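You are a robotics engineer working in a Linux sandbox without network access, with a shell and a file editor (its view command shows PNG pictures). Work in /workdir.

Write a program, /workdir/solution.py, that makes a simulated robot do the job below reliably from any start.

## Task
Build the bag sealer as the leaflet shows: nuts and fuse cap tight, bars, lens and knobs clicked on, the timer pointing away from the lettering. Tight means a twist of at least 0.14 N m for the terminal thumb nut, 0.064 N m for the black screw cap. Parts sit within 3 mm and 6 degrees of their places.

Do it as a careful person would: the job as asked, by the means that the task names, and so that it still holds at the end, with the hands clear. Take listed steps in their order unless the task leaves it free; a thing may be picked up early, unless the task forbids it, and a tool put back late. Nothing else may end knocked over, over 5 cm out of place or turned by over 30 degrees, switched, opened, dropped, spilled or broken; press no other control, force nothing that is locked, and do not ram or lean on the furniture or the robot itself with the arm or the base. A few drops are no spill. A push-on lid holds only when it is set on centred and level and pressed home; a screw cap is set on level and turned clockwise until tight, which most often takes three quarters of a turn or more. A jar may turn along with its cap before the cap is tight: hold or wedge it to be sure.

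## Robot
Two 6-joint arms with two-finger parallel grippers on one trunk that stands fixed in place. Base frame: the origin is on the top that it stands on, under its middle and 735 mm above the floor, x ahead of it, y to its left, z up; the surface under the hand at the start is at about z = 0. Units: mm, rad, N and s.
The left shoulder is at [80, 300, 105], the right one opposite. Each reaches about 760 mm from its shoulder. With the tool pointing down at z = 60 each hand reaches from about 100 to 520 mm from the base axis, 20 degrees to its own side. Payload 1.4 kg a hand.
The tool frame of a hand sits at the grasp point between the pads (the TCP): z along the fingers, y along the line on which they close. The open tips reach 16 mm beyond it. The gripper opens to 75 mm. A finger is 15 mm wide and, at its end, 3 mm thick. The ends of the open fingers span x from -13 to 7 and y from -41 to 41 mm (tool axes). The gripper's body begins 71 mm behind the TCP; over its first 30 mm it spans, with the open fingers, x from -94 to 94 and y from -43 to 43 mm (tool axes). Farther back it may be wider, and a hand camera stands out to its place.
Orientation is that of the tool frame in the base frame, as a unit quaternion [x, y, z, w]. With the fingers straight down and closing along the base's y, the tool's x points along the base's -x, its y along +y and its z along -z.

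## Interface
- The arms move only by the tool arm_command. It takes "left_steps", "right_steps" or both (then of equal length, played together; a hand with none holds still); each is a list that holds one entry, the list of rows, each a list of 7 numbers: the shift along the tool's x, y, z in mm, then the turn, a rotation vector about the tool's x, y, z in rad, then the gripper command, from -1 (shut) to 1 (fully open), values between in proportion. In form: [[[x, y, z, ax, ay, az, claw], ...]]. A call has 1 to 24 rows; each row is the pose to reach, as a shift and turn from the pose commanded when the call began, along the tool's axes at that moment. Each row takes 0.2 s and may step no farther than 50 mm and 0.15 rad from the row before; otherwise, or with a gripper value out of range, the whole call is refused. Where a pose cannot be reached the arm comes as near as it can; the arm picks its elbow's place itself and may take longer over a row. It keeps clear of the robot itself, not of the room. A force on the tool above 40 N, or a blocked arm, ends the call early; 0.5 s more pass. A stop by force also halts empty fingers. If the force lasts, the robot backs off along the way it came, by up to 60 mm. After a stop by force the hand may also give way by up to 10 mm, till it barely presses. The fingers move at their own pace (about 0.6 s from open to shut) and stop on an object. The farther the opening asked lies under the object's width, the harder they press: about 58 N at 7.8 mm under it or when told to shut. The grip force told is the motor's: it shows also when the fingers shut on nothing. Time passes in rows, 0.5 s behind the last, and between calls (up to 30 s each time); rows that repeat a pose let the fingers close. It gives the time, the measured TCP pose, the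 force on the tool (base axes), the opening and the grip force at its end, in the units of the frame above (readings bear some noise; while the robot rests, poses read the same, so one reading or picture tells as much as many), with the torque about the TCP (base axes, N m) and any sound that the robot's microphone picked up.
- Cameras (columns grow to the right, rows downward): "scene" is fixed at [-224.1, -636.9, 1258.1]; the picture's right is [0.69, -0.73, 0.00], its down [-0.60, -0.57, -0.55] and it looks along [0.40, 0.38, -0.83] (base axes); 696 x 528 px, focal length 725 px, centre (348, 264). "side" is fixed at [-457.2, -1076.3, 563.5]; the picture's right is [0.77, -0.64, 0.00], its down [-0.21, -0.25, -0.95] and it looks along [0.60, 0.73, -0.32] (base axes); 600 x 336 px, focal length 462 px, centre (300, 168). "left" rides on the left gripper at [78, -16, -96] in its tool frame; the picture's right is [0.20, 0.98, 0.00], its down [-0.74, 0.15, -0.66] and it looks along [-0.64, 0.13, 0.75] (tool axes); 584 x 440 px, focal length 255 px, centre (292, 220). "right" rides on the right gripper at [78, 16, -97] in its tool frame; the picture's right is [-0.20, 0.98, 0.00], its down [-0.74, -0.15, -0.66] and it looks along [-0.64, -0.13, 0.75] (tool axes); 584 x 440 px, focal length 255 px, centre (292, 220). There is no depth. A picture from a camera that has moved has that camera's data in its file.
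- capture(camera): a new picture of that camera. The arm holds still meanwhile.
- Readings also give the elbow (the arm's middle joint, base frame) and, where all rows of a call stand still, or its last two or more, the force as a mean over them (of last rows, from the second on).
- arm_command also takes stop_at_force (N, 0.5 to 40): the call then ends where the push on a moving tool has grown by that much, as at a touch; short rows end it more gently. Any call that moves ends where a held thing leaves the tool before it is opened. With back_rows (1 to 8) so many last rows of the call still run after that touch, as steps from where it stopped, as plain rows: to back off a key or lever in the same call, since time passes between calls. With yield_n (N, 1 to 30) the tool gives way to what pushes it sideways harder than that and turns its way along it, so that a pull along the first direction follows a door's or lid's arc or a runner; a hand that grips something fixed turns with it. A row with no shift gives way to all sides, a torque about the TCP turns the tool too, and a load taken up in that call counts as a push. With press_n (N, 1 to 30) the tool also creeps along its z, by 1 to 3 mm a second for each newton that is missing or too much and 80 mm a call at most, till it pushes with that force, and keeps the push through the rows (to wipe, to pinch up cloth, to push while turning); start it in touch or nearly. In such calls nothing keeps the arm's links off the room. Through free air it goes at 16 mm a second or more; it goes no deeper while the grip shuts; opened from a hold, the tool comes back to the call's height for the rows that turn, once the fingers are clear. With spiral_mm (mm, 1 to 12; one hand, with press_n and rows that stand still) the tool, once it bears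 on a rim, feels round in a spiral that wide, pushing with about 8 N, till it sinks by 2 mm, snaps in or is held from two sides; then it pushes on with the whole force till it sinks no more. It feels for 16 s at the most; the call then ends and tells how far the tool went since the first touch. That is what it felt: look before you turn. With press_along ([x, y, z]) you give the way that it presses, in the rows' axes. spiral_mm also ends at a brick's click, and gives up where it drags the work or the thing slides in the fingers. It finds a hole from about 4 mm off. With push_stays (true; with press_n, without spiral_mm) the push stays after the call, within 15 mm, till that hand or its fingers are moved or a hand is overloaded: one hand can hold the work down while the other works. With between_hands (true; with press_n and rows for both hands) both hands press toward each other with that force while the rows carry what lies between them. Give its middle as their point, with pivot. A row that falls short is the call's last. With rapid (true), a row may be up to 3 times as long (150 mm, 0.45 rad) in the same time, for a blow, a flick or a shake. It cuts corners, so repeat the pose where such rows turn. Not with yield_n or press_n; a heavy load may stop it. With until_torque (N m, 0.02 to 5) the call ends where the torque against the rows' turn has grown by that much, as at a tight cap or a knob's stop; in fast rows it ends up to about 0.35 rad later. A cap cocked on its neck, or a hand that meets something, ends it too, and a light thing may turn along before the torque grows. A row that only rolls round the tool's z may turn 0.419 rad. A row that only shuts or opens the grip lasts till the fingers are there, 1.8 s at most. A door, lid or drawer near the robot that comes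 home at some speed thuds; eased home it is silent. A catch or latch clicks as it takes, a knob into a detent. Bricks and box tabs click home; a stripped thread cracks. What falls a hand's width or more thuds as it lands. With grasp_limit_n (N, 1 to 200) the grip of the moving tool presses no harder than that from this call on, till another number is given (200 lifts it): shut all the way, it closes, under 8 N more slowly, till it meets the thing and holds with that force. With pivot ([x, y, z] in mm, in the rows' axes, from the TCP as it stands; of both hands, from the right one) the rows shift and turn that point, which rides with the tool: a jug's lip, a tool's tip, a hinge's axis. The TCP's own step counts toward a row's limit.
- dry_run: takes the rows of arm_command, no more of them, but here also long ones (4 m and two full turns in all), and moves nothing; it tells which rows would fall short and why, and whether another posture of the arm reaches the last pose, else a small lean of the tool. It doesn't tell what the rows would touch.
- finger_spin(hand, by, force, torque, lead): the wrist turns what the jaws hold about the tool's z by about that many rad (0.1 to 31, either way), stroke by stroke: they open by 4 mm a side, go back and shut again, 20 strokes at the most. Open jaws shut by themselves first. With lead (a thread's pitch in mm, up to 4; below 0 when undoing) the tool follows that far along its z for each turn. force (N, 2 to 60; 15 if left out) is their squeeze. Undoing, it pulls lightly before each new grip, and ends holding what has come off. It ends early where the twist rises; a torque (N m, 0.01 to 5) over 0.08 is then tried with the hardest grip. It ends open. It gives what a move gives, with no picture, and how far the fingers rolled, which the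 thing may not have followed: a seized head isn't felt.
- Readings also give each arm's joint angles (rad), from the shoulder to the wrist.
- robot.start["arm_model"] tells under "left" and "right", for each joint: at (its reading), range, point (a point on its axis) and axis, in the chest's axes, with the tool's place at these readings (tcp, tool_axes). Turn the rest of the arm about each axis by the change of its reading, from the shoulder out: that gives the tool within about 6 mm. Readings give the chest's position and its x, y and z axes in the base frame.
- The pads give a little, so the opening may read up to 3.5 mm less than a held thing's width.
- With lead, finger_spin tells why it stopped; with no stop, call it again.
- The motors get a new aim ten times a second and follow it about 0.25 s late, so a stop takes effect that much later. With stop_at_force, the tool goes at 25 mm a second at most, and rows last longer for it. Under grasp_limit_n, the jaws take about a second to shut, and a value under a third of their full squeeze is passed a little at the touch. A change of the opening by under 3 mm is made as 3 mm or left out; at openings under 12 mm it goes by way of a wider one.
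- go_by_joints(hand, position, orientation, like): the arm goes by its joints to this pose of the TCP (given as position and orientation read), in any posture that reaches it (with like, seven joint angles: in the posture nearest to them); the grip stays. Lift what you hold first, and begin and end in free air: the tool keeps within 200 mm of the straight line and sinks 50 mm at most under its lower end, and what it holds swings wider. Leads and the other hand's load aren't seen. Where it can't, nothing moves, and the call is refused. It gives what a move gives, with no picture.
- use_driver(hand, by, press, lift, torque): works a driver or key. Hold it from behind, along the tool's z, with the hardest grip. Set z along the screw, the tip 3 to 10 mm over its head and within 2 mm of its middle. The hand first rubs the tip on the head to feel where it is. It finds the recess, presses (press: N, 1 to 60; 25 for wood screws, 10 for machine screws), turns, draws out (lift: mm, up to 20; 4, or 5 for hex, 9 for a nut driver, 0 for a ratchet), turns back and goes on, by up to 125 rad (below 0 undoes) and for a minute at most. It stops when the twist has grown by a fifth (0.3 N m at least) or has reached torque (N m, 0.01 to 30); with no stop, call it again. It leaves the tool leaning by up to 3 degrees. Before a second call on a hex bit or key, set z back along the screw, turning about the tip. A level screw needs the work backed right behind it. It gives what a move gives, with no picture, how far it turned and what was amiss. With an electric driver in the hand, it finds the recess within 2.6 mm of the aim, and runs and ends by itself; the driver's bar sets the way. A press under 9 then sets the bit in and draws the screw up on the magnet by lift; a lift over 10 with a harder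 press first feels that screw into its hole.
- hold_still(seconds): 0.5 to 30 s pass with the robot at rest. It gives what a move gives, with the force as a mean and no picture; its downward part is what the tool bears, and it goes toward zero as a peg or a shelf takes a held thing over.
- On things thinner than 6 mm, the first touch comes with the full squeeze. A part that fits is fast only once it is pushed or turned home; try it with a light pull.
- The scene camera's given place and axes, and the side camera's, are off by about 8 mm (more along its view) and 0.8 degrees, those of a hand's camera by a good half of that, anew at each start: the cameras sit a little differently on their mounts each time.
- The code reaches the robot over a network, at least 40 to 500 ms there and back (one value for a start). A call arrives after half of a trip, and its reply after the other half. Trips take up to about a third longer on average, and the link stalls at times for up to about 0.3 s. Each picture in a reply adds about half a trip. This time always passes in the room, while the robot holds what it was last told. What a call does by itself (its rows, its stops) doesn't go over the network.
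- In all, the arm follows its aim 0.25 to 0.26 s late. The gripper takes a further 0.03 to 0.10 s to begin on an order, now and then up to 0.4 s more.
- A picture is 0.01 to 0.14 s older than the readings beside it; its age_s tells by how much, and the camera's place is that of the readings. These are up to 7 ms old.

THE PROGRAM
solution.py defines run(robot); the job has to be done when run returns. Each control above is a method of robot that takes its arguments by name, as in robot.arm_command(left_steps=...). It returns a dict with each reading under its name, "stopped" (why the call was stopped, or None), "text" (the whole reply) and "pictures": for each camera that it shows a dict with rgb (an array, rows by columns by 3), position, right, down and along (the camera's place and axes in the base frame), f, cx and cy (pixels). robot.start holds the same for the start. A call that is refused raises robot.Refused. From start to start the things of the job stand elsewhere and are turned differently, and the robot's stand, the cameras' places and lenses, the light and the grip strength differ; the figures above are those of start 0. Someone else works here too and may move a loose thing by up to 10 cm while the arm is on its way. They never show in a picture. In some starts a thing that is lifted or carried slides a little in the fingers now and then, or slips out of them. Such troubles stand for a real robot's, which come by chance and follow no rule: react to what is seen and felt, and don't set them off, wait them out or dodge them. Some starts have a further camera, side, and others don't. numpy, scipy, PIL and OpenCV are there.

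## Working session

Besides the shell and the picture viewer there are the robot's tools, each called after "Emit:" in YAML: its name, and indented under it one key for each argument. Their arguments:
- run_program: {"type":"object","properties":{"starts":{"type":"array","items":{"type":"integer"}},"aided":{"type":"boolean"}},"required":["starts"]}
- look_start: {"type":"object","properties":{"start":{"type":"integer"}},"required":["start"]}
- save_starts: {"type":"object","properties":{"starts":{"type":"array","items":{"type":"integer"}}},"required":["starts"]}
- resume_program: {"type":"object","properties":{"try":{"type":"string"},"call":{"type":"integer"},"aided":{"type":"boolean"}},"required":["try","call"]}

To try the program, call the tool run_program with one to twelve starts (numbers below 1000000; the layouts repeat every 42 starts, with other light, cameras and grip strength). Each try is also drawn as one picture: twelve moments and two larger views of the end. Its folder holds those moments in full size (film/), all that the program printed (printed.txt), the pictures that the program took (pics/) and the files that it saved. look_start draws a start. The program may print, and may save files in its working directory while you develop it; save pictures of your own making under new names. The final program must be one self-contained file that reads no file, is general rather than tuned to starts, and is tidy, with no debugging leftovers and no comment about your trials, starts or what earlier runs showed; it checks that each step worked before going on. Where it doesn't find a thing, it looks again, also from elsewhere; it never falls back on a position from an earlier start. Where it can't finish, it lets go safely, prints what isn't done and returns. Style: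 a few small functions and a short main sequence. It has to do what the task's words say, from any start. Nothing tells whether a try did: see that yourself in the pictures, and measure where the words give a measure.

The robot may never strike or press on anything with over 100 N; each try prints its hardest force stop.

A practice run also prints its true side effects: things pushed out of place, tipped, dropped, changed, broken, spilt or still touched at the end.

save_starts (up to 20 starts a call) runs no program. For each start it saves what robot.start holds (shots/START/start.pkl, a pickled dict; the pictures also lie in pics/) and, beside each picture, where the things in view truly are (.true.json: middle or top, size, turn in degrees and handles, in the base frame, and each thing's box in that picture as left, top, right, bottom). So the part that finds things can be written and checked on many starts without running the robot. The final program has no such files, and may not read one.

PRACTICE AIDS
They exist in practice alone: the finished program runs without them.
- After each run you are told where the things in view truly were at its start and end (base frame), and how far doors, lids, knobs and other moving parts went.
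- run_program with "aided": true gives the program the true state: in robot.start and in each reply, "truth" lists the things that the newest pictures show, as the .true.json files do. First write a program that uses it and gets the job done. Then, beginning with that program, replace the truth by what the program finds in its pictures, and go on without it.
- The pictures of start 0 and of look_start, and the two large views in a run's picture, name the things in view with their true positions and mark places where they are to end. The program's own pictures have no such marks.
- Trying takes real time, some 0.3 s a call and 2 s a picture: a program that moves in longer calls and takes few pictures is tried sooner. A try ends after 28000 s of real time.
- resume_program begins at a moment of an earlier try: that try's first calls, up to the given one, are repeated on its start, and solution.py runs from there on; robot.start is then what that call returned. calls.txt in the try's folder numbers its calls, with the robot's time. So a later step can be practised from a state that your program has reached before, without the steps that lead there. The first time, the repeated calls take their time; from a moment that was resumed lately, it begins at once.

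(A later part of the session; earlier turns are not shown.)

```bash
cd /workdir; cat src/c_see.py src/d_models.py
```

```text
# ---------------------------------------------------------------- colours

TABLE = np.array([130.0, 106.0, 80.0])
# darkest tone, lightest tone and tolerance, under a light that shows the table top as TABLE
TONES = np.array([
    [50, 40, 28, 200, 168, 130, 7],
    [22, 40, 42, 100, 172, 184, 9],
    [8, 8, 8, 80, 78, 76, 7],
    [25, 24, 22, 255, 252, 248, 16],
    [26, 17, 3, 245, 190, 65, 13],
    [65, 61, 55, 265, 255, 238, 8],
    [22, 28, 38, 100, 122, 150, 7],
    [65, 66, 65, 215, 220, 220, 7],
    [27, 18, 8, 210, 150, 88, 7],
    [60, 33, 15, 255, 172, 102, 12],
    [28, 13, 1, 240, 138, 28, 12],
    [22, 3, 2, 215, 62, 52, 12],
    [55, 50, 42, 245, 230, 204, 7]], np.float32)
WOOD, TEAL, BLACK, STEEL, BRASS, WHITE, BLUE, GREY, TAN, COPPER, ORANGE, RED, CREAM = range(len(TONES))


def mismatch(rgb, colour):
    """How far pixels are from a colour, in units of its tolerance."""
    tone = TONES[colour]
    span, rest = tone[..., 3:6] - tone[..., :3], rgb - tone[..., :3]
    share = np.clip((rest * span).sum(-1) / (span * span).sum(-1), 0, 1)
    return norm(rest - share[..., None] * span, axis=-1) / tone[..., 6] * 160 / (rgb.max(-1) + 40)


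def likeness(rgb, colour):
    return 1 / (1 + (mismatch(rgb, colour) / 1.6) ** 4)


def table_tone(rgb):
    """The colour of the wood in a picture, if it shows enough of it."""
    pixels = rgb[::4, ::4].reshape(-1, 3).astype(float)
    red, green, blue = np.log(pixels + 12).T
    wood = (abs(red - green - 0.24) < 0.14) & (abs(blue - green + 0.32) < 0.18)
    return [np.median(pixels[wood], 0)] if wood.mean() > 0.1 else []


# ---------------------------------------------------------------- fitting shapes to pictures

class View:
    """A picture, the pose of its camera, and the things that stand before the lens."""

    def __init__(self, picture, gain, T, near=()):
        self.rgb = cv2.GaussianBlur(picture["rgb"].astype(np.float32), (0, 0), 0.6) * gain.astype(np.float32)
        self.f, self.centre = picture["f"], np.array([picture["cx"], picture["cy"]]) - 0.5
        self.size = np.array(self.rgb.shape[1::-1]) * [1, 0.76]
        self.T, self.near = T, list(near)

    def pixels(self, points):
        """The pixels of points in the base frame, and whether the picture takes them in."""
        C = place(inv(self.T), points)
        uv = self.f * C[..., :2] / np.maximum(C[..., 2:], 5.0) + self.centre
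        return uv, (C[..., 2] > 20) & (uv > 3).all(-1) & (uv < self.size - 4).all(-1)

    def colours(self, uv):
        uv = uv.astype(np.float32)
        return cv2.remap(self.rgb, uv[..., 0], uv[..., 1], cv2.INTER_LINEAR, borderMode=cv2.BORDER_REPLICATE)

    def cast(self, things, points):
        """What the camera sees toward each point: how many mm beyond it, and in which colour."""
        eye = self.T[:3, 3]
        first, colour = np.full(len(points), np.inf), np.full(len(points), WOOD)
        for shape, T in things + [(shape, self.T @ U) for shape, U in self.near]:
            share, solid = shape.cast(place(inv(T), eye), place(inv(T), points))
            colour = np.where(share < first, shape.colours[solid], colour)
            first = np.minimum(first, share)
        return (first - 1) * norm(points - eye, axis=1), colour


def outline(view, shape, T, count):
    """Points on the edges that face the camera, but for those of broad faces seen at a graze, which act as mirrors."""
    eye = inv(T)[:3] @ view.T[:, 3]
    a, b = shape.points[shape.ends.T]
    facing = ((eye - a)[:, None] * shape.normals).sum(2) > 0
    edge = np.flatnonzero((facing[:, 0] != facing[:, 1]) | (facing.all(1) & shape.crease))
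    a, b = a[edge], b[edge]
    sight = (a + b) / 2 - eye
    length = view.f * norm(np.cross(b - a, sight), axis=1) / (sight * sight).sum(1)
    total = np.cumsum(length)
    spacing = max(1.5, total[-1] / count)
    marks = np.arange(spacing / 2, total[-1], spacing)
    k = np.searchsorted(total, marks)
    edge, points = edge[k], a[k] + (b - a)[k] * ((total[k] - marks) / length[k])[:, None]
    slant = (unit(eye - points)[:, None] * shape.normals[edge]).sum(2)
    shown = view.pixels(place(T, points))[1] & ~(shape.broad[edge] & (slant > 0) & (slant < 0.2)).any(1)
    return edge[shown], place(T, points[shown])


class Edges:
    """The visible edge points of a shape, and where across each the picture shows an edge of that kind."""

    def __init__(self, view, shape, T, others, reach, count):
        edge, points = outline(view, shape, T, count)
        sight = points - view.T[:3, 3]
        along = np.diff(shape.points[shape.ends[edge]], axis=1)[:, 0] @ T[:3, :3].T
        out = unit(np.cross(along, sight))
        out *= np.where((out * (shape.normals[edge].sum(1) @ T[:3, :3].T)).sum(1) < 0, -1, 1)[:, None]
        pixel = sight @ view.T[:3, 2:3] / view.f
        things = [(shape, T), *others]
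        clear = view.cast(things, points)[0] > -0.7
        beyond, behind = view.cast(things, points + 1.5 * pixel * out)
        keep = clear & (beyond > -8)
        self.edge, self.points, pixel, out = edge[keep], points[keep], pixel[keep], out[keep]
        self.offset = self.weight = np.zeros((0, 1))
        across = out @ view.T[:3, :2]
        self.slope = out / pixel / norm(across, axis=1, keepdims=True)
        if len(out):
            self.search(view, unit(across), shape.colours[shape.owner[self.edge]], behind[keep], reach)

    def search(self, view, across, inside, outside, reach):
        steps = np.arange(-reach - 2, reach + 2.1, 0.5)
        line = view.pixels(self.points)[0][:, None] + steps[:, None] * across[:, None]
        aside = (across[:, ::-1] * [1, -1])[:, None]
        rgb = sum(view.colours(line + k * aside) for k in (-0.8, 0, 0.8)) / 3
        change = norm(rgb[:, 2:] - rgb[:, :-2], axis=2)[:, 2:-2]
        before, here, after = change[:, :-2], change[:, 1:-1], change[:, 2:]
        offset = steps[4:-4] + 0.25 * (before - after) / np.minimum(before - 2 * here + after, -1e-6)
        strength = np.clip(here / (rgb[:, 4:-4].mean(2) + 25) / 0.12, 0, 1) ** 1.5 * ((here >= before) & (here > after))
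        mirror = (inside == STEEL) & (outside != STEEL)
        wrong = mismatch(rgb, np.where(mirror, outside, inside)[:, None])
        inner, outer = wrong[:, :-8], wrong[:, 8:]
        inner, outer = np.where(mirror[:, None], (outer, inner), (inner, outer))
        border = np.clip(1.6 * (outer - inner) / (outer + 1), 0, 1)
        crease = 0.5 / (1 + (np.maximum(inner, outer) / 2.5) ** 4)
        weight = strength * np.where((inside == outside)[:, None], crease, np.maximum(border, 0.2 * crease))
        best = np.argsort(-weight + 1e-3 * abs(steps[4:-4]), axis=1)[:, :8]
        self.offset, self.weight = np.take_along_axis(offset, best, 1), np.take_along_axis(weight, best, 1)

    def pull(self, shift, blur):
        """Where each point should lie, given its present shift in pixels, and how sure that is."""
        weight = self.weight * np.exp(-0.5 * (np.clip((self.offset - shift[:, None]) / blur, -9, 9)) ** 2)
        total = weight.sum(1)
        return (weight * self.offset).sum(1) / (total + 1e-12), total / (total + 0.2)


@dataclass
class Sight:
    """A shape in a picture. H tells how the numbers sought move it; it may also be off by slack."""
    view: View
    shape: Shape
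    T: np.ndarray
    others: list
    H: np.ndarray
    slack: np.ndarray


@dataclass
class Fit:
    """The step found and the share of edge points that bear it out: for all sights together, and for each."""
    step: np.ndarray
    support: float
    steps: np.ndarray = None
    supports: list = None
    T: np.ndarray = None


def align(sights, cov, count=500, blur=20.0, mean=None):
    """The step of the numbers sought that lays the shapes' edges on those of the pictures, from coarse to fine."""
    mean = np.zeros(len(cov)) if mean is None else mean
    steps, eye = np.zeros((len(sights), 6)), np.eye(6)
    blur = np.clip(max(image_doubt(s.shape, s.T, s.H @ cov @ s.H.T + s.slack, s.view) for s in sights), 1.0, blur)
    while True:
        poses = [moved(s.T, step) for s, step in zip(sights, steps)]
        edges = [Edges(s.view, s.shape, T, s.others, int(2.5 * blur) + 1, count) for s, T in zip(sights, poses)]
        slopes = [np.c_[e.slope @ s.T[:3, :3], np.cross(e.points - T[:3, 3], e.slope) @ s.T[:3, :3]]
                  for s, e, T in zip(sights, edges, poses)]
        start, last = steps.copy(), blur < 1.5
        for blur in np.geomspace(blur, max(0.8, blur / 2.5), 7):
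            terms, sure = [], []
            for s, e, J, step, base in zip(sights, edges, slopes, steps, start):
                target, weight = e.pull(J @ (step - base), blur)
                sure.append(weight)
                weighted = J.T * weight / max(1.0, blur) ** 2
                terms.append(np.linalg.solve(eye + weighted @ J @ s.slack, weighted @ np.c_[J, target + J @ base]))
            common = np.linalg.solve(np.eye(len(cov)) + cov @ sum(s.H.T @ t[:, :6] @ s.H for s, t in zip(sights, terms)),
                                     mean + cov @ sum(s.H.T @ t[:, 6] for s, t in zip(sights, terms)))
            steps = np.array([s.H @ common + s.slack @ (t[:, 6] - t[:, :6] @ s.H @ common) for s, t in zip(sights, terms)])
        if last:
            support = lambda weights: weights.sum() / (len(weights) + 5)
            return Fit(common, support(np.concatenate(sure)), steps, [support(weights) for weights in sure])


def fit(shape, T, cov, views, others=(), slack=(0, 0), count=500):
    """The pose near T at which the pictures show a shape; each camera may be off by slack (mm, degrees)."""
    found = align([Sight(view, shape, T, others, np.eye(6), doubt(*slack, inv(T) @ view.T)) for view in views], cov, count)
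    found.T = moved(T, found.step)
    return found


def image_doubt(shape, T, cov, view):
    """By about how many pixels a pose's doubt moves the shape in a picture."""
    points = shape.points[view.pixels(place(T, shape.points))[1]][::7]
    if not len(points):
        return 0.0
    values, vectors = np.linalg.eigh(cov)
    roots = (vectors * np.sqrt(np.abs(values))).T
    here = view.pixels(place(T, points))[0]
    shifts = np.array([view.pixels(place(moved(T, root), points))[0] - here for root in roots])
    return np.sqrt(np.median((shifts ** 2).sum((0, 2))) / 2)


# ---------------------------------------------------------------- the gripper and the things of the job

def fingers(gap, grow=0.0):
    """Two wedges, from sections: z, back x, offset of the pad, thickness."""
    sections = [(15.8 + grow, -4.5, 0, 2.6), (10.5, -9.7, 0, 3.9), (-8.5, -25.4, 0.65, 5.9), (-53, -68, 4.9, 20.1), (-61.5, -76, 5.15, 20.2)]
    shape = Shape([Solid([(x, side * (gap / 2 + y), z) for z, back, pad, thick in sections[k:k + 2]
                          for x, y in ((6 + grow, pad - grow), (6 + grow, pad + thick + grow),
                                       (back - grow, 0.77 * pad - grow), (back - grow, pad + 0.7 * thick + grow))], BLACK)
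                   for side in (-1, 1) for k in range(4)])
    z = shape.points[shape.ends, 2]
    shape.crease &= (abs(z[:, 0] - z[:, 1]) > 1) | (z.max(1) < -61)
    return shape


DECK = 62.0
SEAL, HINGE = at(68, 12, DECK), at(-150, 12, DECK + 30)
SPRING_PEG, HOLDER, LAMP, DIAL = at(-48, 12, DECK), at(-40, -37, DECK), at(12, -40, DECK), at(-98, -33, DECK)
SOCKET = at(-65, -80)


def body_shape():
    """The sealer's body: x runs from the hinge to the seal, and the lettering faces -y."""
    solids = [box((-175, 175), (-54.85, 54.85), (3.1, DECK), TEAL, 4.1),
              lathe([(4.7, 0), (4.7, 14.2), (3.6, 17.7)], STEEL, SPRING_PEG),
              rod(10.9, 0, 5.2, BLACK, HOLDER), rod(7, 5.2, 19.2, BLACK, HOLDER),
              lathe([(4.4, 0), (4.4, 6), (3, 8.8)], CREAM, LAMP),
              rod(6, 0, 1.8, STEEL, DIAL), lathe([(2.85, 1.8), (2.85, 10.2), (2, 12.6)], STEEL, DIAL, 12)]
    for k in range(8):
        half = 1.0 if k else 1.6
        solids.append(box((16.1, 20.8), (-half, half), (0, 0.3), WHITE, frame=DIAL @ turn(Z, 90 - k * 270 / 7)))
    cheek = [(13.7 * np.cos(a), 13.7 * np.sin(a)) for a in np.linspace(0, np.pi, 11)] + [(-13.7, -30), (13.7, -30)]
    saddle = [(0, -30), (0, -17.1), (9.8, -7.1), (16.9, -7.1), (16.9, -30)]
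    for half in (np.eye(4), turn(Z, 180)):
        seal, hinge = SEAL @ half, HINGE @ half
        solids += [box((-50, 50), (16.1, 26.5), (0, 1.4), STEEL, frame=seal),
                   box((65.55, 68.45), (-10.3, 10.3), (0, 6.4), STEEL, frame=seal),
                   rod(6.9, 0, 15.7, BRASS, seal @ at(82)), rod(2.3, 15.7, 32.2, BRASS, seal @ at(82)),
                   Solid(place(hinge, [(x, y, z) for x, z in cheek for y in (13.75, 19.55)]), TEAL),
                   Solid(place(hinge, [(x, y, z) for x, z in saddle for y in (-13.6, 13.6)]), TEAL)]
        for side in (-1, 1):
            solids += [box((55.8, 65.55), (7.75 * side, 10.3 * side), (0, 6.4), STEEL, frame=seal),
                       lathe([(2.05, 1.4), (2.05, 9.3), (1.2, 11.2)], STEEL, seal @ at(36 * side, 18.8), 12)]
    return Shape(solids)


def tray_outline(colour):
    """Only the outline of a tray, since its rim shows several lines close together."""
    shape = Shape([box((-105, 105), (-120, 120), (0, 10.3), colour, 1.2)])
    shape.crease[:] = False
    return shape


def tray_shape(colour):
    solids = [box((-104, 104), (-119, 119), (1, 6), colour)]
    for k in (-1, 1):
        solids += [box((-105, 105), (116 * k, 120 * k), (0, 10.3), colour), box((101 * k, 105 * k), (-120, 120), (0, 10.3), colour)]
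    if colour == BLUE:
        solids += [box((x - 3, x + 3), (17, 47), (6, 15), BLUE) for x in (-50, 50)]
        solids += [rod(radius, 6, top, BLUE, at(x, -75)) for x, radius, top in ((-60, 1.7, 11), (0, 1.7, 11), (60, 4, 18))]
    else:
        solids += [box((50, 70), (y - 2, y + 2), (6, 15), GREY) for y in (-9, 16)] + [rod(8, 6, 14, GREY, SOCKET)]
    return Shape(solids)


def hole(radius, z, colour, frame=np.eye(4)):
    """The mouth of a hole, as a flat spot on a face."""
    return lathe([(radius, z - 0.15), (radius, z + 0.15)], colour, frame, 14)


LEAFLET = Shape([box((0, 1.5), (-212, 212), (1, 300), WHITE, frame=turn(Y, 27.5))])
REST = Shape([box((15, 215), (-25, 25), (-26, -7), TAN)])
SIDES, ACROSS = (-1, 1), turn(X, 90)
SHAPES = {name: Shape(solids) for name, solids in {
    "insulator": [box((-64.9, 64.9), (-6.9, 6.9), (0.2, 15.9), WHITE)],
    "strip": [box((-75, 75), (-3.05, 3.05), (0.5, 1.1), STEEL), *(rod(7.7, 0.2, 3.6, COPPER, at(82 * k)) for k in SIDES),
              *(hole(3.65, 3.6, STEEL, at(82 * k)) for k in SIDES)],
    "nut": [rod(6, 0, 4.5, BRASS), rod(10.35, 4.5, 14, BRASS), hole(3.5, 14, BRASS)],
    "cover": [box((-54.1, 54.1), (-9.55, 9.55), (0.7, 19.6), TAN),
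              *(box((-54.1, 54.1), (9.55 * k, 15.2 * k), (0.3, 0.9), TAN) for k in SIDES)],
    "bar": [box((-50, 50), (-7.8, 7.8), (0, 8), STEEL), box((-12.7, 12.7), (-4.7, 4.7), (6.5, 30), BLACK, 1.5),
            *(hole(3, z, STEEL, at(36 * k)) for k in SIDES for z in (0, 8))],
    "spring": [rod(8.4, 0.5, 40.5, STEEL)],
    "fuse": [rod(2.9, 0, 6, STEEL), rod(2.85, 6, 26, CREAM), rod(2.9, 26, 32, STEEL)],
    "timer": [lathe([(13.85, 0), (13.85, 16.4), (12.45, 18)], CREAM), hole(4, 0, CREAM)],
    "lens": [lathe([(7.75, 0), (7.75, 10), (7.3, 12.5), (5.4, 15), (2, 16.4)], ORANGE), hole(5, 0, ORANGE)],
    "cap": [lathe([(11.55, 0.1), (11.55, 26.2), (10.75, 29.8)], BLACK)],
    "lever": [box((5, 289.8), (-12.7, 12.7), (-5.9, 10.5), TEAL, 1.2), rod(12.1, -12.6, 12.6, TEAL, ACROSS),
              box((-39, -9), (-12.65, 12.65), (-2.2, 16.5), STEEL, 1.2),
              lathe([(4.8, 10.5), (4.8, 19.6), (4, 22.5)], STEEL, at(262), 12)],
    "pin": [rod(8.7, 0, 17.9, RED), lathe([(2.7, 0), (2.7, -43.5), (1.4, -45.9)], STEEL, sides=12)],
    "knob": [rod(9, 0, 17, BLACK), lathe([(14, 17), (19.45, 21.3), (19.45, 29.8), (17.05, 34)], BLACK)]}.items()}
```

```bash
cd /workdir; cat src/e_cal.py src/f_arm.py
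```

```text
# ---------------------------------------------------------------- calibration of the arms on the things that stand still

FLAW_MEAN = np.r_[np.zeros(6), 0.006, 0.005, 0.014, 0, 0, -1, 0, -0.013, 0, np.zeros(6)]
FLAW_SIZE = np.r_[0.02, 0.01, 0.01, 0.035, 0.03, 0.04, [0.008] * 3, 5, 2.5, 1.2, 0.006, 0.006, 0.004, [0.7] * 3, [0.004] * 3]
PLAY = np.array([3.4, 1.2, 1.0, 1.2, 1.5, 2.3]) / 1000


def flaw_slopes(chain, q):
    """How joint offsets, sag and a displaced base or hand put the tool off its reading."""
    T, axes, points = chain.links(q)
    J = chain.jacobian(q)
    lever = (np.cross(Z, T[..., None, :3, 3] - points) * axes).sum(-1)[..., None, :] / 300
    return np.concatenate([J, (J * lever)[..., 1:4], adjoint(inv(T) @ at(*chain.points[0, :2])), 0 * J + np.eye(6)], -1)


# ---------------------------------------------------------------- one arm

# by how many mrad each motor trails: on its own, and more for each 300 mm at which its joint bears the wrist
FRICTION = np.array([[7.5, -3.85, 2, 8.4, 13, 13], [0, 21.1, 15.2, 34, 0, 0]])
SAG = np.array([[0, 1, -2.5, 0, 0, 0], [0, -3.5, 0, 0, 0, 0]])
STIFFNESS = np.array([80, 80, 80, 10, 10, 10]) * 1000
UP = np.array([0, -1.0, 0, 0, 0, 0])


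class Trouble(Exception):
    """A step did not work."""


class Arm:
    """An arm and its camera. Poses are true ones, except for read and aim, which are those of the motors."""

    def __init__(self, robot, side):
        self.robot, self.side, self.sign, self.flaws = robot, side, 1 if side == "left" else -1, FLAW_MEAN
        self.chain = Chain(robot.start["arm_model"][side], np.array(robot.start["chest position"]))
        self.claw, self.extra, self.sounds, self.refused = 1.0, np.zeros((2, 2, 6)), "", []
        self.note(robot.start)
        self.aim = self.read
        self.given = self.mount = inv(self.read) @ camera_pose(robot.start["pictures"][side])
        self.gain, self.offset = np.ones(3), np.eye(4)
        self.other = self.load = self.grip = self.source = self.hold = self.taken = None

    def note(self, reply):
        side = self.side
        self.q = np.array(reply[side + "_joint angles"])[JOINTS]
        self.read = pose(reply[side + "_position"], Rotation.from_quat(reply[side + "_orientation"]).as_rotvec())
        self.gap, self.reply = reply[side + "_finger_gap"], reply
        self.sounds += str(reply.get("heard", ""))
        heard(self)

    def flaw(self, q):
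        return moved(np.eye(4), flaw_slopes(self.chain, q) @ self.flaws)

    @property
    def lag(self):
        return np.linalg.lstsq(self.chain.jacobian(self.q), twist(inv(self.read) @ self.aim), rcond=None)[0]

    @property
    def geared(self):
        """The reading, less the play of the gears toward the side that each motor pulls to."""
        return moved(self.read, -self.chain.jacobian(self.q) @ (PLAY * np.tanh(self.lag / 0.004)))

    @property
    def tool(self):
        return self.offset @ self.geared @ self.flaw(self.q)

    @property
    def held(self):
        return self.tool @ self.hold

    @property
    def holds(self):
        return abs(self.gap - self.grip.width + 1) < 2.8

    @property
    def clicked(self):
        return max(self.sounds.rfind("snap"), self.sounds.rfind("click")) > self.sounds.rfind("pop")

    def solve(self, poses, rounds=2):
        """The joint readings that truly bring the tool to these poses, and the room that the joints have left."""
        q, room = self.chain.solve(poses)
        for _ in range(rounds):
            q, room = self.chain.solve(inv(self.offset) @ poses @ inv(self.flaw(q)))
        return q, room

    def joints(self, tool):
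        return self.solve(tool)[0][0]

    def forward(self, q):
        return self.offset @ self.chain.forward(q) @ self.flaw(q)

    def lead(self, q, way):
        """How far ahead the motors must aim for the joints to move this way against their friction."""
        _, axes, points = self.chain.links(q)
        lever = abs((np.cross(Z, points[..., 4:5, :] - points) * axes).sum(-1)) / 300
        return (way * np.maximum(FRICTION[0] + FRICTION[1] * lever, 7.5) + abs(way) * (SAG[0] + SAG[1] * lever)) / 1000

    def send(self, aims, **options):
        """Plays the aims as rows."""
        for first in range(0, len(aims), 24):
            rows = [[*map(float, twist(inv(self.aim) @ aim)), self.claw] for aim in aims[first:first + 24]]
            self.note(self.robot.arm_command(**{self.side + "_steps": [rows]}, **options))
            self.aim = aims[first:first + 24][-1]
            if self.reply["stopped"] or "out of reach" in self.reply["text"]:
                short, self.aim, why = twist(inv(self.read) @ self.aim), self.read, self.reply["stopped"]
                self.anchor()
                if why or norm(short[:3]) > 25 or norm(short[3:]) > 0.2:
                    raise Trouble(f"the {self.side} arm was stopped: {why or 'out of reach'}")
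            elif "leant" in self.reply["text"]:
                raise Trouble(f"the {self.side} arm touched something")

    def reaches(self, tool, gap):
        """Asks the robot whether the hand can come down to a pose, with the lead that this takes, without meeting it."""
        above, q = self.raised(tool, 40), self.joints(tool)
        path = [*np.linspace(self.q, above, 8)[1:], q, q + 1.2 * self.lead(q, np.tanh((q - above) / 0.01))]
        rows = [[*map(float, twist(inv(self.aim) @ T)), min(1.0, 2 * gap / 75 - 1)] for T in self.chain.forward(np.array(path))]
        text = self.robot.dry_run(**{self.side + "_steps": [rows]})["text"]
        short = "8 (" in text or "9 (" in text
        self.refused += [tool] * short
        log('    dry',short,text[:110])
        return not short

    def play(self, path, **options):
        """Aims at these joint angles in turn, with rows put in between where a step is too long for one."""
        rows = [self.chain.solve(self.aim)[0][0]]
        for goal in path:
            step = twist(inv(self.chain.forward(rows[-1])) @ self.chain.forward(goal))
            rows += list(np.linspace(rows[-1], goal, int(max(norm(step[:3]) / 40, norm(step[3:]) / 0.145)) + 2)[1:])
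        self.send(self.chain.forward(np.array(rows[1:])), **options)

    def follow(self, path, pace=30.0):
        """Goes through the joint angles of a path, easing in and out, at pace mm a row at most."""
        for goal in path:
            start = self.chain.solve(self.aim)[0][0]
            between = self.chain.forward(np.linspace(start, goal, 21))
            steps = np.array([twist(inv(a) @ b) for a, b in zip(between, between[1:])])
            rows = int(25 * max(norm(steps[:, :3], axis=1).max() / pace, norm(steps[:, 3:], axis=1).max() / 0.14)) + 1
            share = np.arange(1, rows + 1) / rows
            share -= 0.22 * np.sin(2 * np.pi * share) / (2 * np.pi)
            self.play(start + np.outer(share, goal - start))

    def trace(self, path):
        """Runs through joint angles that lie close together, leading each joint past its friction."""
        self.play(path + self.lead(path, np.tanh(np.gradient(path, axis=0) / 0.003)))

    def open(self, gap):
        self.claw = min(1.0, 2 * gap / 75 - 1)
        self.send([self.aim])

    def shut(self, force):
        self.claw = -1.0
        self.send([self.aim], grasp_limit_n=force)

    def raised(self, tool, height):
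        """The joint angles that lift a pose: straight up where the arm can, else by the shoulder."""
        q, room = self.solve(np.array([at(0, 0, height) @ tool, tool]))
        return q[0] if room[0] > 0.06 else self.swung(tool, height)

    def swung(self, tool, height):
        return self.joints(tool) + UP * height / norm(tool[:2, 3] - self.chain.points[0, :2])

    def creep(self, goal, pace=5.0):
        """Goes a short way to these joint angles, leading each joint past its friction."""
        change = goal - self.chain.solve(self.geared)[0][0]
        change *= abs(change) > 0.002
        rows = int(max(norm(self.chain.jacobian(self.q)[:3] @ change) / pace, abs(change).max() / 0.05)) + 1
        start = self.chain.solve(self.read)[0][0]
        ramp = start + np.outer(np.r_[1:rows + 1, rows] / rows, change)
        self.play(np.vstack([ramp + self.lead(ramp, np.sign(change)), start + change]))
        crept(self,start,change)

    def strain(self, force, torque=(0, 0, 0)):
        """How far beyond their places the motors must aim for the fingertips to exert a force and a torque."""
        force, torque = np.array([force, torque]) @ self.tool[:3, :3]
        return self.chain.jacobian(self.q).T @ np.r_[force, torque + np.cross(8 * Z, force)] / STIFFNESS

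    def bear(self, strains):
        self.play(self.chain.solve(self.read)[0] + strains)

    def press(self, force):
        strain = self.strain(force)
        self.bear(np.array([(self.lag + strain) / 2, strain, strain, strain]))

    def relax(self):
        for share in (0.5, 0, 0):
            self.bear(np.array([share * self.lag] * 2))

    def anchor(self):
        """Makes sure that the motors aim where they are thought to, which a stop or a press leaves in doubt."""
        with contextlib.suppress(self.robot.Refused):
            self.note(self.robot.go_by_joints(hand=self.side, position=self.aim[:3, 3].tolist(),
                                              orientation=Rotation.from_matrix(self.aim[:3, :3]).as_quat().tolist()))

    def settle(self, goal, points, tolerance, frame=np.eye(4)):
        """Brings points that ride with the tool to where they are at the goal: roughly, then with the wrist across the frame's z."""
        self.extra[0] = 0
        for _ in range(10):
            tool, J = self.tool, self.chain.jacobian(self.q)
            miss, error = (place(goal, points) - place(tool, points)) @ frame[:3, :3], twist(inv(tool) @ goal)
            across = norm(miss[:, :2], axis=1).max()
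            if across > 3.5 or abs(miss[:, 2]).max() > 2.2 or norm(error[3:]) > 0.035:
                change = np.linalg.lstsq(J, error, rcond=None)[0]
                self.nudge(change * (abs(change) > 0.003))
            elif across > tolerance:
                moves = (J[:3, 3:].T[:, None] + np.cross(J[3:, 3:].T[:, None], points)) @ tool[:3, :3].T @ frame[:3, :2]
                change = np.linalg.lstsq(np.vstack([moves.reshape(3, -1).T, np.diag([10, 10, 20])]),
                                         np.r_[miss[:, :2].ravel(), 0, 0, 0], rcond=None)[0]
                self.nudge(np.r_[0, 0, 0, change * (abs(change) > 0.0008)])
            else:
                break
        log('    settled',_,'%.1f'%across,miss[:,2],'extra',(self.extra*1000).reshape(4,6).round().astype(int).tolist() if _>7 else '')

    def nudge(self, change):
        """Turns the joints a little: by leading them past their friction, or for the least steps by a short kick."""
        J, before, way, lag = self.chain.jacobian(self.q), self.geared, np.sign(change), self.lag
        small = abs(change) < 0.006
        kind = small.astype(int), (change > 0).astype(int), range(6)
        lead = self.lead(self.q, way) * (1 + small) + way * self.extra[kind]
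        rest = np.where((change == 0) & (abs(lag) < 0.005), lag, change)
        self.bear(np.array([rest + lead + 1.5 * small * change, *[rest + ~small * lead] * 2, rest, rest]))
        short = way * (change - np.linalg.lstsq(J, twist(inv(before) @ self.geared), rcond=None)[0])
        self.extra[kind] = np.minimum(self.extra[kind] + np.clip(np.where(small, 1.2, 0.5) * short, -0.004, 0.004), 0.025)

    def look(self):
        picture = self.robot.capture(camera=self.side)["pictures"][self.side]
        view = View(picture, self.gain, self.tool @ self.mount, [(fingers(self.gap, 0.7), inv(self.mount))])
        view.arm, view.read, view.slopes = self, self.geared, flaw_slopes(self.chain, self.q)
        return view


def camera_pose(picture):
    axes = np.transpose([picture[name] for name in ("right", "down", "along")])
    return pose(picture["position"], Rotation.from_matrix(axes).as_rotvec())
```

```bash
cd /workdir; cat src/g_plan.py
```

```text
# ---------------------------------------------------------------- the parts, how each may be held, and where it goes

class Thing:
    def __init__(self, name, shape, T=None, outline=None):
        self.name, self.shape, self.T, self.outline = name, shape, T, outline or shape


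@dataclass
class Grip:
    """A point of a part between the pads, the hand's pose on the part, and the part's width there."""
    contact: np.ndarray
    tool: np.ndarray
    width: float
    cost: float
    final: bool


# the tilts at which a part may lie, where these are not 0, 90 and 180 degrees
RESTS = {"insulator": (0, 90), "strip": (0,), "cover": (0, 106, 180), "bar": (0, 98), "spring": (0, 90), "fuse": (0, 90),
         "pin": (90, 180), "knob": (0, 120, 180)}
# how far over its seat a part is surely guided, so that it may drop or be pushed the rest of the way
GUIDED = {"cover": 5, "spring": 10, "fuse": 11, "cap": 13, "pin": 10}
RIMS = {"cap": 9.5, "lens": 6.4, "timer": 7}
TILTS = np.arange(-180, 180, 7.5)
TO_CAMERA = unit(np.array([78, 0, -105]))


class Part(Thing):
    """
    seat: its place on its base. depth: how far above that it first meets the base. stop: how far above it the
    sliding ends. turns: its symmetry about z. holds: (x, z, width) of the places to grip it by; those with a
    turn of the hand added serve only to lay it down anew. push: the most force that it takes to get it home.
    twist: the torque that makes it tight. thread: the least number of turns that this takes.
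    """

    def __init__(self, name, base, seat, depth, stop, turns, holds, squeeze, push=0, twist=0.0, thread=0):
        super().__init__(name, SHAPES[name], outline=Shape(SHAPES[name].solids[:1]) if name == "pin" else None)
        self.base, self.seat, self.depth, self.stop = base, seat, depth, stop
        self.squeeze, self.push, self.clicks, self.twist, self.thread = squeeze, push, push > 20, twist, thread
        self.points = self.shape.sample(5)
        self.middle = (self.shape.points.min(0) + self.shape.points.max(0)) / 2
        self.tip, self.loose = self.shape.points[:, 2].min(), stop * bool(twist)
        self.round = np.ptp(self.shape.points[:, 0]) < 90
        self.symmetries = turn(Z, np.arange(turns) * 360 / turns)
        self.rests = RESTS.get(name, (0, 90, 180))
        self.perches = {"lever": (13, 0), "strip": (9, 0)}.get(name, (0,))
        self.guided, self.sure = GUIDED.get(name, stop + 2.6), 0.33 if name == "fuse" else 0.45
        self.steady = self.handled = self.suspect = self.done = False
        self.rolls, self.tries = name in ("insulator", "cover", "lever"), 0
        self.hinged, self.sharp = name == "lever", 0.25 if name == "spring" else 1.0
        self.care = (0.3 if self.hinged else 1, 1)
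        self.grips, self.dislike, self.missed = [], np.zeros((2, 1)), []
        spins = [0] if turns > 1 else range(0, 360, 15 if self.round else 180)
        for (x, z, width, *spare), spin, inset in itertools.product(holds, spins, (7, 11, 13)):
            tools = at(x, 0, z) @ turn(Z, spin) @ (*spare, np.eye(4))[0] @ turn(Y, TILTS + 180) @ at(1, 0, -inset)
            blind = (abs(tools[:, 2, :3] @ TO_CAMERA) < 0.45) * (name in RIMS)
            costs = 0.06 * abs(x - holds[0][0]) + 0.3 * (inset > 7) + 1.2 * (inset > 11) + 1.25 * len(spare) + 8 * blind
            costs[(abs(TILTS) > 90) & (name == "cover") & (not spare)] = np.inf
            self.grips += [Grip(np.array([x, 0, z]), tool, width, cost, not spare) for tool, cost in zip(tools, costs)]

    @property
    def goal(self):
        return self.base.T @ self.seat

    def shun(self, arm, tried):
        """Makes an arm and a grip that have been tried, and the grips like it, less welcome."""
        self.dislike[int(arm.side == "right")] += 0.5
        for grip in self.grips:
            grip.cost += 2.5 * (angle(grip.tool[:3, 2], tried.tool[:3, 2]) < 10)

    def forget(self):
        """Gives up the pose, and makes its spot less believable."""
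        self.missed.append(place(self.T, self.middle))
        self.T = None

    def ends(self, z):
        """The points at this height that have to be in place: one for a round part, else two."""
        return np.array([(0, 0, z)] if self.round else [(k * (30 if self.hinged else 60), 0, z) for k in SIDES])


def parts(body):
    """The parts in the leaflet's order."""
    along = lambda z, width, *xs: [(x, z, width) for x in xs]
    lever = Part("lever", body, HINGE @ turn(Y, -9.5), 25, 16, 1, [*along(3.5, 25.4, 60, 40, 85), (70, 2.3, 16.4, ACROSS)], 58)
    return [Part("insulator", body, SEAL, 6.4, 0, 2, [*along(10.5, 14, 0, -22, 22), (0, 8, 15.7, ACROSS)], 45),
            Part("strip", body, SEAL @ at(0, 0, 15.7), 16.5, 8, 2, [*along(0.8, 6, 0, -25, 25), (82, 2.2, 15.4)], 15),
            *(Part("nut", body, SEAL @ at(82 * k, 0, 19.3), 12.9, 6, 24, [(0, 10, 20.7)], 50, twist=0.14, thread=6) for k in SIDES),
            Part("cover", body, SEAL, 16.8, 0, 2, [*along(13.5, 19, 0, -20, 20), (0, 10, 19.3, ACROSS), (0, 2, 30.4, np.eye(4))], 15),
            *(Part("bar", body, SEAL @ at(0, 18.8 * k, 1.4), 9.8, 5, 2, [(0, 25, 9.4), (0, 23, 25.4, turn(Z, 90))], 58, 38) for k in (1, -1)),
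            Part("spring", body, SPRING_PEG, 17.7, 0, 24, [(0, 31, 17)], 15),
            Part("fuse", body, HOLDER, 19.2, 4, 24, [(0, 27, 6)], 15),
            Part("timer", body, DIAL @ at(0, 0, 1.8), 10.8, 5, 1, [(0, 11, 28)], 58, 38),
            Part("lens", body, LAMP, 8.8, 3.5, 24, [(0, 9, 15.5)], 40, 38),
            Part("cap", body, HOLDER @ at(0, 0, 5.2), 27, 6, 24, [(0, 20, 23), (0, 15, 29.7, ACROSS)], 35, twist=0.064, thread=2),
            lever,
            Part("pin", body, HINGE @ at(0, -19.6) @ ACROSS, 45.3, 0, 24, [(0, 11, 17.4), (0, -12, 5.4, np.eye(4))], 58, 10),
            Part("knob", lever, at(262, 0, 10.5), 12, 6, 24, [(0, 26, 39)], 58, 38)]


# ---------------------------------------------------------------- free room

BULK = Shape([*(box((-94, 94), (y, y + 21.5), (-101, -71), BLACK) for y in (-43, 0, 21.5)), box((-94, 100), (-55, 55), (-130, -101), BLACK),
              lathe([(30, -225), (62, -190), (62, -145)], BLACK, at(-44), 8)]).sample(14)
# balls that stand for the left hand and its camera where it comes near an arm: x, y, z and radius
HAND = np.array([(77, -17, -115, 16), (-45, 0, -118, 64), *((x, k * y, z, radius) for k in SIDES
                                                           for x, y, z, radius in ((-2, 13, 6, 11), (-1, 30, -52, 7), (-72, 26, -55, 16)))])


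@functools.cache
def finger_points(gap):
    return fingers(gap).sample(3.5)


class Ground:
    """The heights of the things on the table, in cells of 1 mm."""
    corner, size = np.array([-150, -750]), np.array([950, 1550])

    def __init__(self, things):
        self.grown = {0: np.zeros(self.size, np.float32)}
        for thing in things:
            for solid in thing.shape.solids:
                ends = place(thing.T, solid.points)[:, :2] - self.corner
                (x0, y0), (x1, y1) = np.clip([ends.min(0) - 1, ends.max(0) + 2], 0, self.size).astype(int)
                a, b, c, d = np.float32(solid.planes @ inv(thing.T) @ at(*self.corner)).T[..., None, None]
                x, y = np.ogrid[x0:x1, y0:y1]
                level = -(a * np.float32(x) + b * np.float32(y) + d) / np.where(abs(c) < 1e-4, 1e-4, c)
                upper = c.ravel() > -1e-4
                top, cells = level[upper].min(0), self.grown[0][x0:x1, y0:y1]
                np.maximum(cells, np.where(top >= level[~upper].max(0), top, 0), out=cells)

    def heights(self, points, margin):
        """The height of all that lies within the margin of each point."""
        if margin not in self.grown:
            self.grown[margin] = cv2.dilate(self.grown[0], np.ones((2 * margin + 1,) * 2, np.uint8))
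        cells = np.clip(points[..., :2] - self.corner + 0.5, 0, self.size - 1).astype(int)
        return self.grown[margin][cells[..., 0], cells[..., 1]]

    def gap(self, points, margin):
        return (points[..., 2] - self.heights(points, margin)).min(-1)

    def drop(self, part, T):
        """The pose moved straight down or up till the part just touches what is under it."""
        return at(0, 0, -self.gap(place(T, part.points), 0)) @ T

    def clearance(self, tools, gap, margin, load=np.zeros((0, 3))):
        """By how much the hand and its load keep the margin at each of the poses."""
        points, bulk = np.vstack([finger_points(round(gap)), load]), max(margin, 7)
        return np.minimum(self.gap(place(tools, points), margin) - margin, self.gap(place(tools, BULK), bulk) - bulk)

    def opening(self, tool, width):
        """The widest useful opening of the fingers round something this wide."""
        return next((width + extra for extra in (16, 12, 9) if self.clearance(tool, width + extra, 2) > -1), width + 6)


# ---------------------------------------------------------------- choosing grips and ways

PARKED, ASIDE = (25, 300, 175, 9, 0), (65, 260, 175, 7, 0)


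def posture(arm, outward, radius, height, pitch, roll):
    """Joint angles for a hand that is swung outward from straight ahead, mirrored for the right arm."""
    T = at(*arm.chain.points[0, :2]) @ turn(Z, outward * arm.sign) @ at(radius, 0, height) @ turn(Y, -pitch) @ turn(Z, roll * arm.sign) @ DOWN
    return arm.chain.solve(T)[0][0]


def crowding(balls, arm, q):
    """A cost that rises steeply as the balls of a hand come near the foot or the upper arm of an arm in this posture."""
    foot, shoulder, elbow = arm.chain.links(q)[2].swapaxes(0, 1)[:3, :, None]
    to_foot = norm(np.maximum(abs(balls - foot * [1, 1, 0]) - [46, 97, 51], 0), axis=2)
    to_limb = [norm(balls - point, axis=2) - (41 if k else 50) for k, point in enumerate(np.linspace(shoulder, elbow, 12))]
    return np.exp((18 - (np.min([to_foot, *to_limb], 0) - HAND[:, 3]).min(1)) / 5)


def effort(arm, tools, ground, width, push=0):
    """How awkward each pose is for a hand that opens round something this wide, and pushes down; endless where it cannot."""
    lean = np.degrees(np.arccos(np.clip(-tools[..., 2, 2], -1, 1)))
    cost = (lean / 30) ** 2 + (tools[..., 2, 1] / 0.25) ** 2
    good = lean < 62
    for refused in arm.refused:
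        good &= norm((tools - refused) * [1, 1, 1, 0.015], axis=(-2, -1)) > 0.15
    if good.any():
        q, room = arm.solve(tools[good], 1)
        if push:
            strain = -push * (tools[good][:, 2:3, :3] @ arm.chain.jacobian(q)[:, :3])[:, 0] / STIFFNESS
            room = np.minimum(room, arm.chain.solve(arm.chain.forward(q + strain))[1] + 0.06)
            cost[good] += (norm(strain[:, 3:], axis=1) / 0.2) ** 4
        cost[good] += (0.25 / np.maximum(room, 0.01)) ** 2
        good[good] = room > 0.09
    if good.any():
        q = q[room > 0.09]
        balls = place(arm.chain.forward(q), HAND[:, :3] * [1, arm.sign, 1])
        cost[good] += crowding(balls, arm, q) + crowding(balls, arm.other, posture(arm.other, *ASIDE)[None])
        tight = np.minimum(ground.clearance(tools[good], width, 1), ground.clearance(tools[good], width + 6, 1))
        cost[good] += 1.5 * (ground.clearance(tools[good], width + 12, 3) < -1) + 0.7 * (tight < 1.5) + (tight < 0) * (8 - 4 * tight)
        good[good] = (tight > -3) & (cost[good] < 60)
    return np.where(good, cost, np.inf)


def options(arms, part, ground, *places):
    """For each arm and grip: which of the part's symmetric poses suits best at all of the places (pose, push), and its cost."""
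    tools = part.symmetries @ np.array([grip.tool for grip in part.grips])[:, None]
    widths, cost = np.array([grip.width for grip in part.grips]), np.zeros((2, *tools.shape[:2]))
    for (k, arm), (T, push), width in itertools.product(enumerate(arms), places, set(widths)):
        cost[k, widths == width] += effort(arm, T @ tools[widths == width], ground, width, push) / len(places)
    return places[0][0] @ part.symmetries[cost.argmin(2)], cost.min(2) + [grip.cost for grip in part.grips] + part.dislike


def resting_places(cell, part, ground, tilts):
    """Poses in which a part may be laid down for a new grip, on free and level spots all over the table."""
    yaws = lambda tilt: range(0, 360, 30) if tilt or len(part.symmetries) == 1 else range(0, 180, 180 if part.round else 30)
    ways = [turn(Z, yaw) @ turn(X, tilt) @ pose(-part.middle) for tilt in tilts for yaw in yaws(tilt)]
    shifts = np.array(sorted(itertools.product(range(-48, 49, 12), range(-72, 73, 24), [0]), key=norm))
    for way, x, y in itertools.product(ways, (190, 290, 390), (-330, -160, 0, 160, 330)):
        spots, points = shifts + [x, y, 0], place(way, part.points)
        under, level = spots[:, None] + points * [1.3, 1.3, 0], cell.level(spots)
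        free = (cell.level(under) == level[:, None]).all(1) & (ground.heights(under, 10).max(1) < level + 2)
        free &= ((level < DECK) | (way[2, 2] > 0.9)) & (norm(abs(spots) - cell.arms[0].chain.points[0], axis=1) > 175)
        for k in np.flatnonzero(free)[:1]:
            yield at(*spots[k, :2], level[k] - points[:, 2].min()) @ way


def rolling_move(cell, part, ground):
    """A move that lays a long part down so aslant that it falls a quarter turn nearer to upright."""
    starts, taking = options(cell.arms, part, ground, (part.T, 0))
    moves = []
    for T, roll in itertools.product(resting_places(cell, part, ground, [90 * (part.T[2, 2] < -0.7)]), (-30, 30)):
        ends, putting = options(cell.arms, part, ground, (at(0, 0, 9) @ T @ pose(part.middle) @ turn(X, roll) @ pose(-part.middle), 0))
        k, g = np.unravel_index((taking + putting).argmin(), taking.shape)
        moves.append(((taking + putting)[k, g], cell.arms[k], part.grips[g], starts[k, g], ends[k, g], False))
    cost, *best = min(moves, key=lambda move: move[0], default=[np.inf])
    log('plan',part.name,best and best[0].side,'roll %.1f'%cost,len(moves))
    if np.isinf(cost):
        raise Trouble(f"no hand can turn the {part.name} upright")
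    return best


def plan(cell, part):
    """The first move on the cheapest way to the seat: arm, grip, the part's pose as taken and as put, and whether that is the seat."""
    ground = cell.ground(part)
    if part.rolls and part.T[2, 2] < 0.7:
        return rolling_move(cell, part, ground)
    starts, taking = options(cell.arms, part, ground, (part.T, 0))
    home = (part.goal, 28) if part.clicks else (part.goal @ at(0, 0, part.stop), 0)
    ends, seating = options(cell.arms, part, ground, home, (part.goal @ at(0, 0, part.depth + 3), 0))
    onward = seating = seating + np.where([grip.final for grip in part.grips], 0, np.inf)
    tilts = [0] if part.rolls else [tilt for tilt in part.rests if tilt < 100 and (part.name, tilt) != ("fuse", 0)]
    direct = (taking + seating).min() <= taking.min() + 6
    spots = [] if direct else [options(cell.arms, part, ground, (T, 0)) for T in resting_places(cell, part, ground, tilts)]
    if spots:
        poses, costs = map(np.array, zip(*spots))
        slants = np.arange(-5, 6) if part.name == "bar" else np.arange(-3, 4)
        putting = np.array([np.roll(costs.reshape(len(spots), 2, -1, len(TILTS)), -k, 3).reshape(costs.shape) + 3.4 * abs(k / slants[-1]) ** 3 for k in slants])
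        for _ in range(3):
            via = putting + 4 + (costs + onward).min((1, 2))[:, None, None]
            onward = np.minimum(seating, via.min((0, 1)))
    k, g = np.unravel_index((taking + onward).argmin(), taking.shape)
    log('plan',part.name,cell.arms[k].side,'take %.1f on %.1f direct %.1f'%(taking[k,g],onward[k,g],(taking+seating).min()),'spots',len(spots),'contact',part.grips[g].contact,'tilt',TILTS[g%len(TILTS)],'inset %.0f'%(inv(part.grips[g].tool)@np.r_[part.grips[g].contact,1])[2])
    if not np.isfinite(taking + onward)[k, g]:
        raise Trouble(f"no hand can get the {part.name} to its place")
    arm, grip = cell.arms[k], part.grips[g]
    if seating[k, g] <= onward[k, g]:
        return arm, grip, starts[k, g], part.goal @ inv(home[0]) @ ends[k, g], True
    choices = []
    for slant, spot in np.transpose(np.unravel_index(via[:, :, k, g].argsort(None)[:12], via.shape[:2])):
        other = g - g % len(TILTS) + (g + slants[slant]) % len(TILTS)
        T = poses[spot, k, other] @ part.grips[other].tool @ inv(grip.tool)
        T = pose((poses[spot, k, other] - landed(cell, part, T))[:3, 3] * [1, 1, 0]) @ T
        choices.append((via[slant, spot, k, g] + effort(arm, T @ grip.tool[None], ground, grip.width)[0], T))
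    return arm, grip, starts[k, g], min(choices, key=lambda choice: choice[0])[1], False


def checked_plan(cell, part):
    """The best move whose poses the robot says that it can reach."""
    for _ in range(80):
        arm, grip, start, end, final = chosen = plan(cell, part)
        for T in (start, end, end @ at(0, 0, part.depth + 3))[:2 + final]:
            cell.make_way(arm, T @ grip.tool)
            if not arm.reaches(T @ grip.tool, grip.width + 12):
                break
        else:
            return chosen
    raise Trouble(f"no hand can reach the {part.name}")


def best_stroke(cell, part):
    """The arm, and the longest clockwise run of its hand's poses round a part that is to be screwed down."""
    ground, runs = cell.ground(part), []
    for arm, grip in itertools.product(cell.arms, part.grips[:2 * len(TILTS)]):
        tools = part.goal @ at(0, 0, 3) @ turn(Z, -np.arange(0, 720, 7.5)) @ grip.tool
        cost = np.tile(effort(arm, tools[:48], ground, grip.width + 6), 2)
        for good, run in itertools.groupby(range(96), key=lambda k: cost[k] < 6):
            run = list(run)[:24]
            if good:
                runs.append((len(run) - 3 * (cost[run].mean() + 5 * grip.cost), arm, grip, tools[run]))
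    if not runs or len(max(runs, key=lambda run: run[0])[3]) < 4:
        raise Trouble(f"no hand can turn the {part.name}")
    return max(runs, key=lambda run: run[0])[1:]
```

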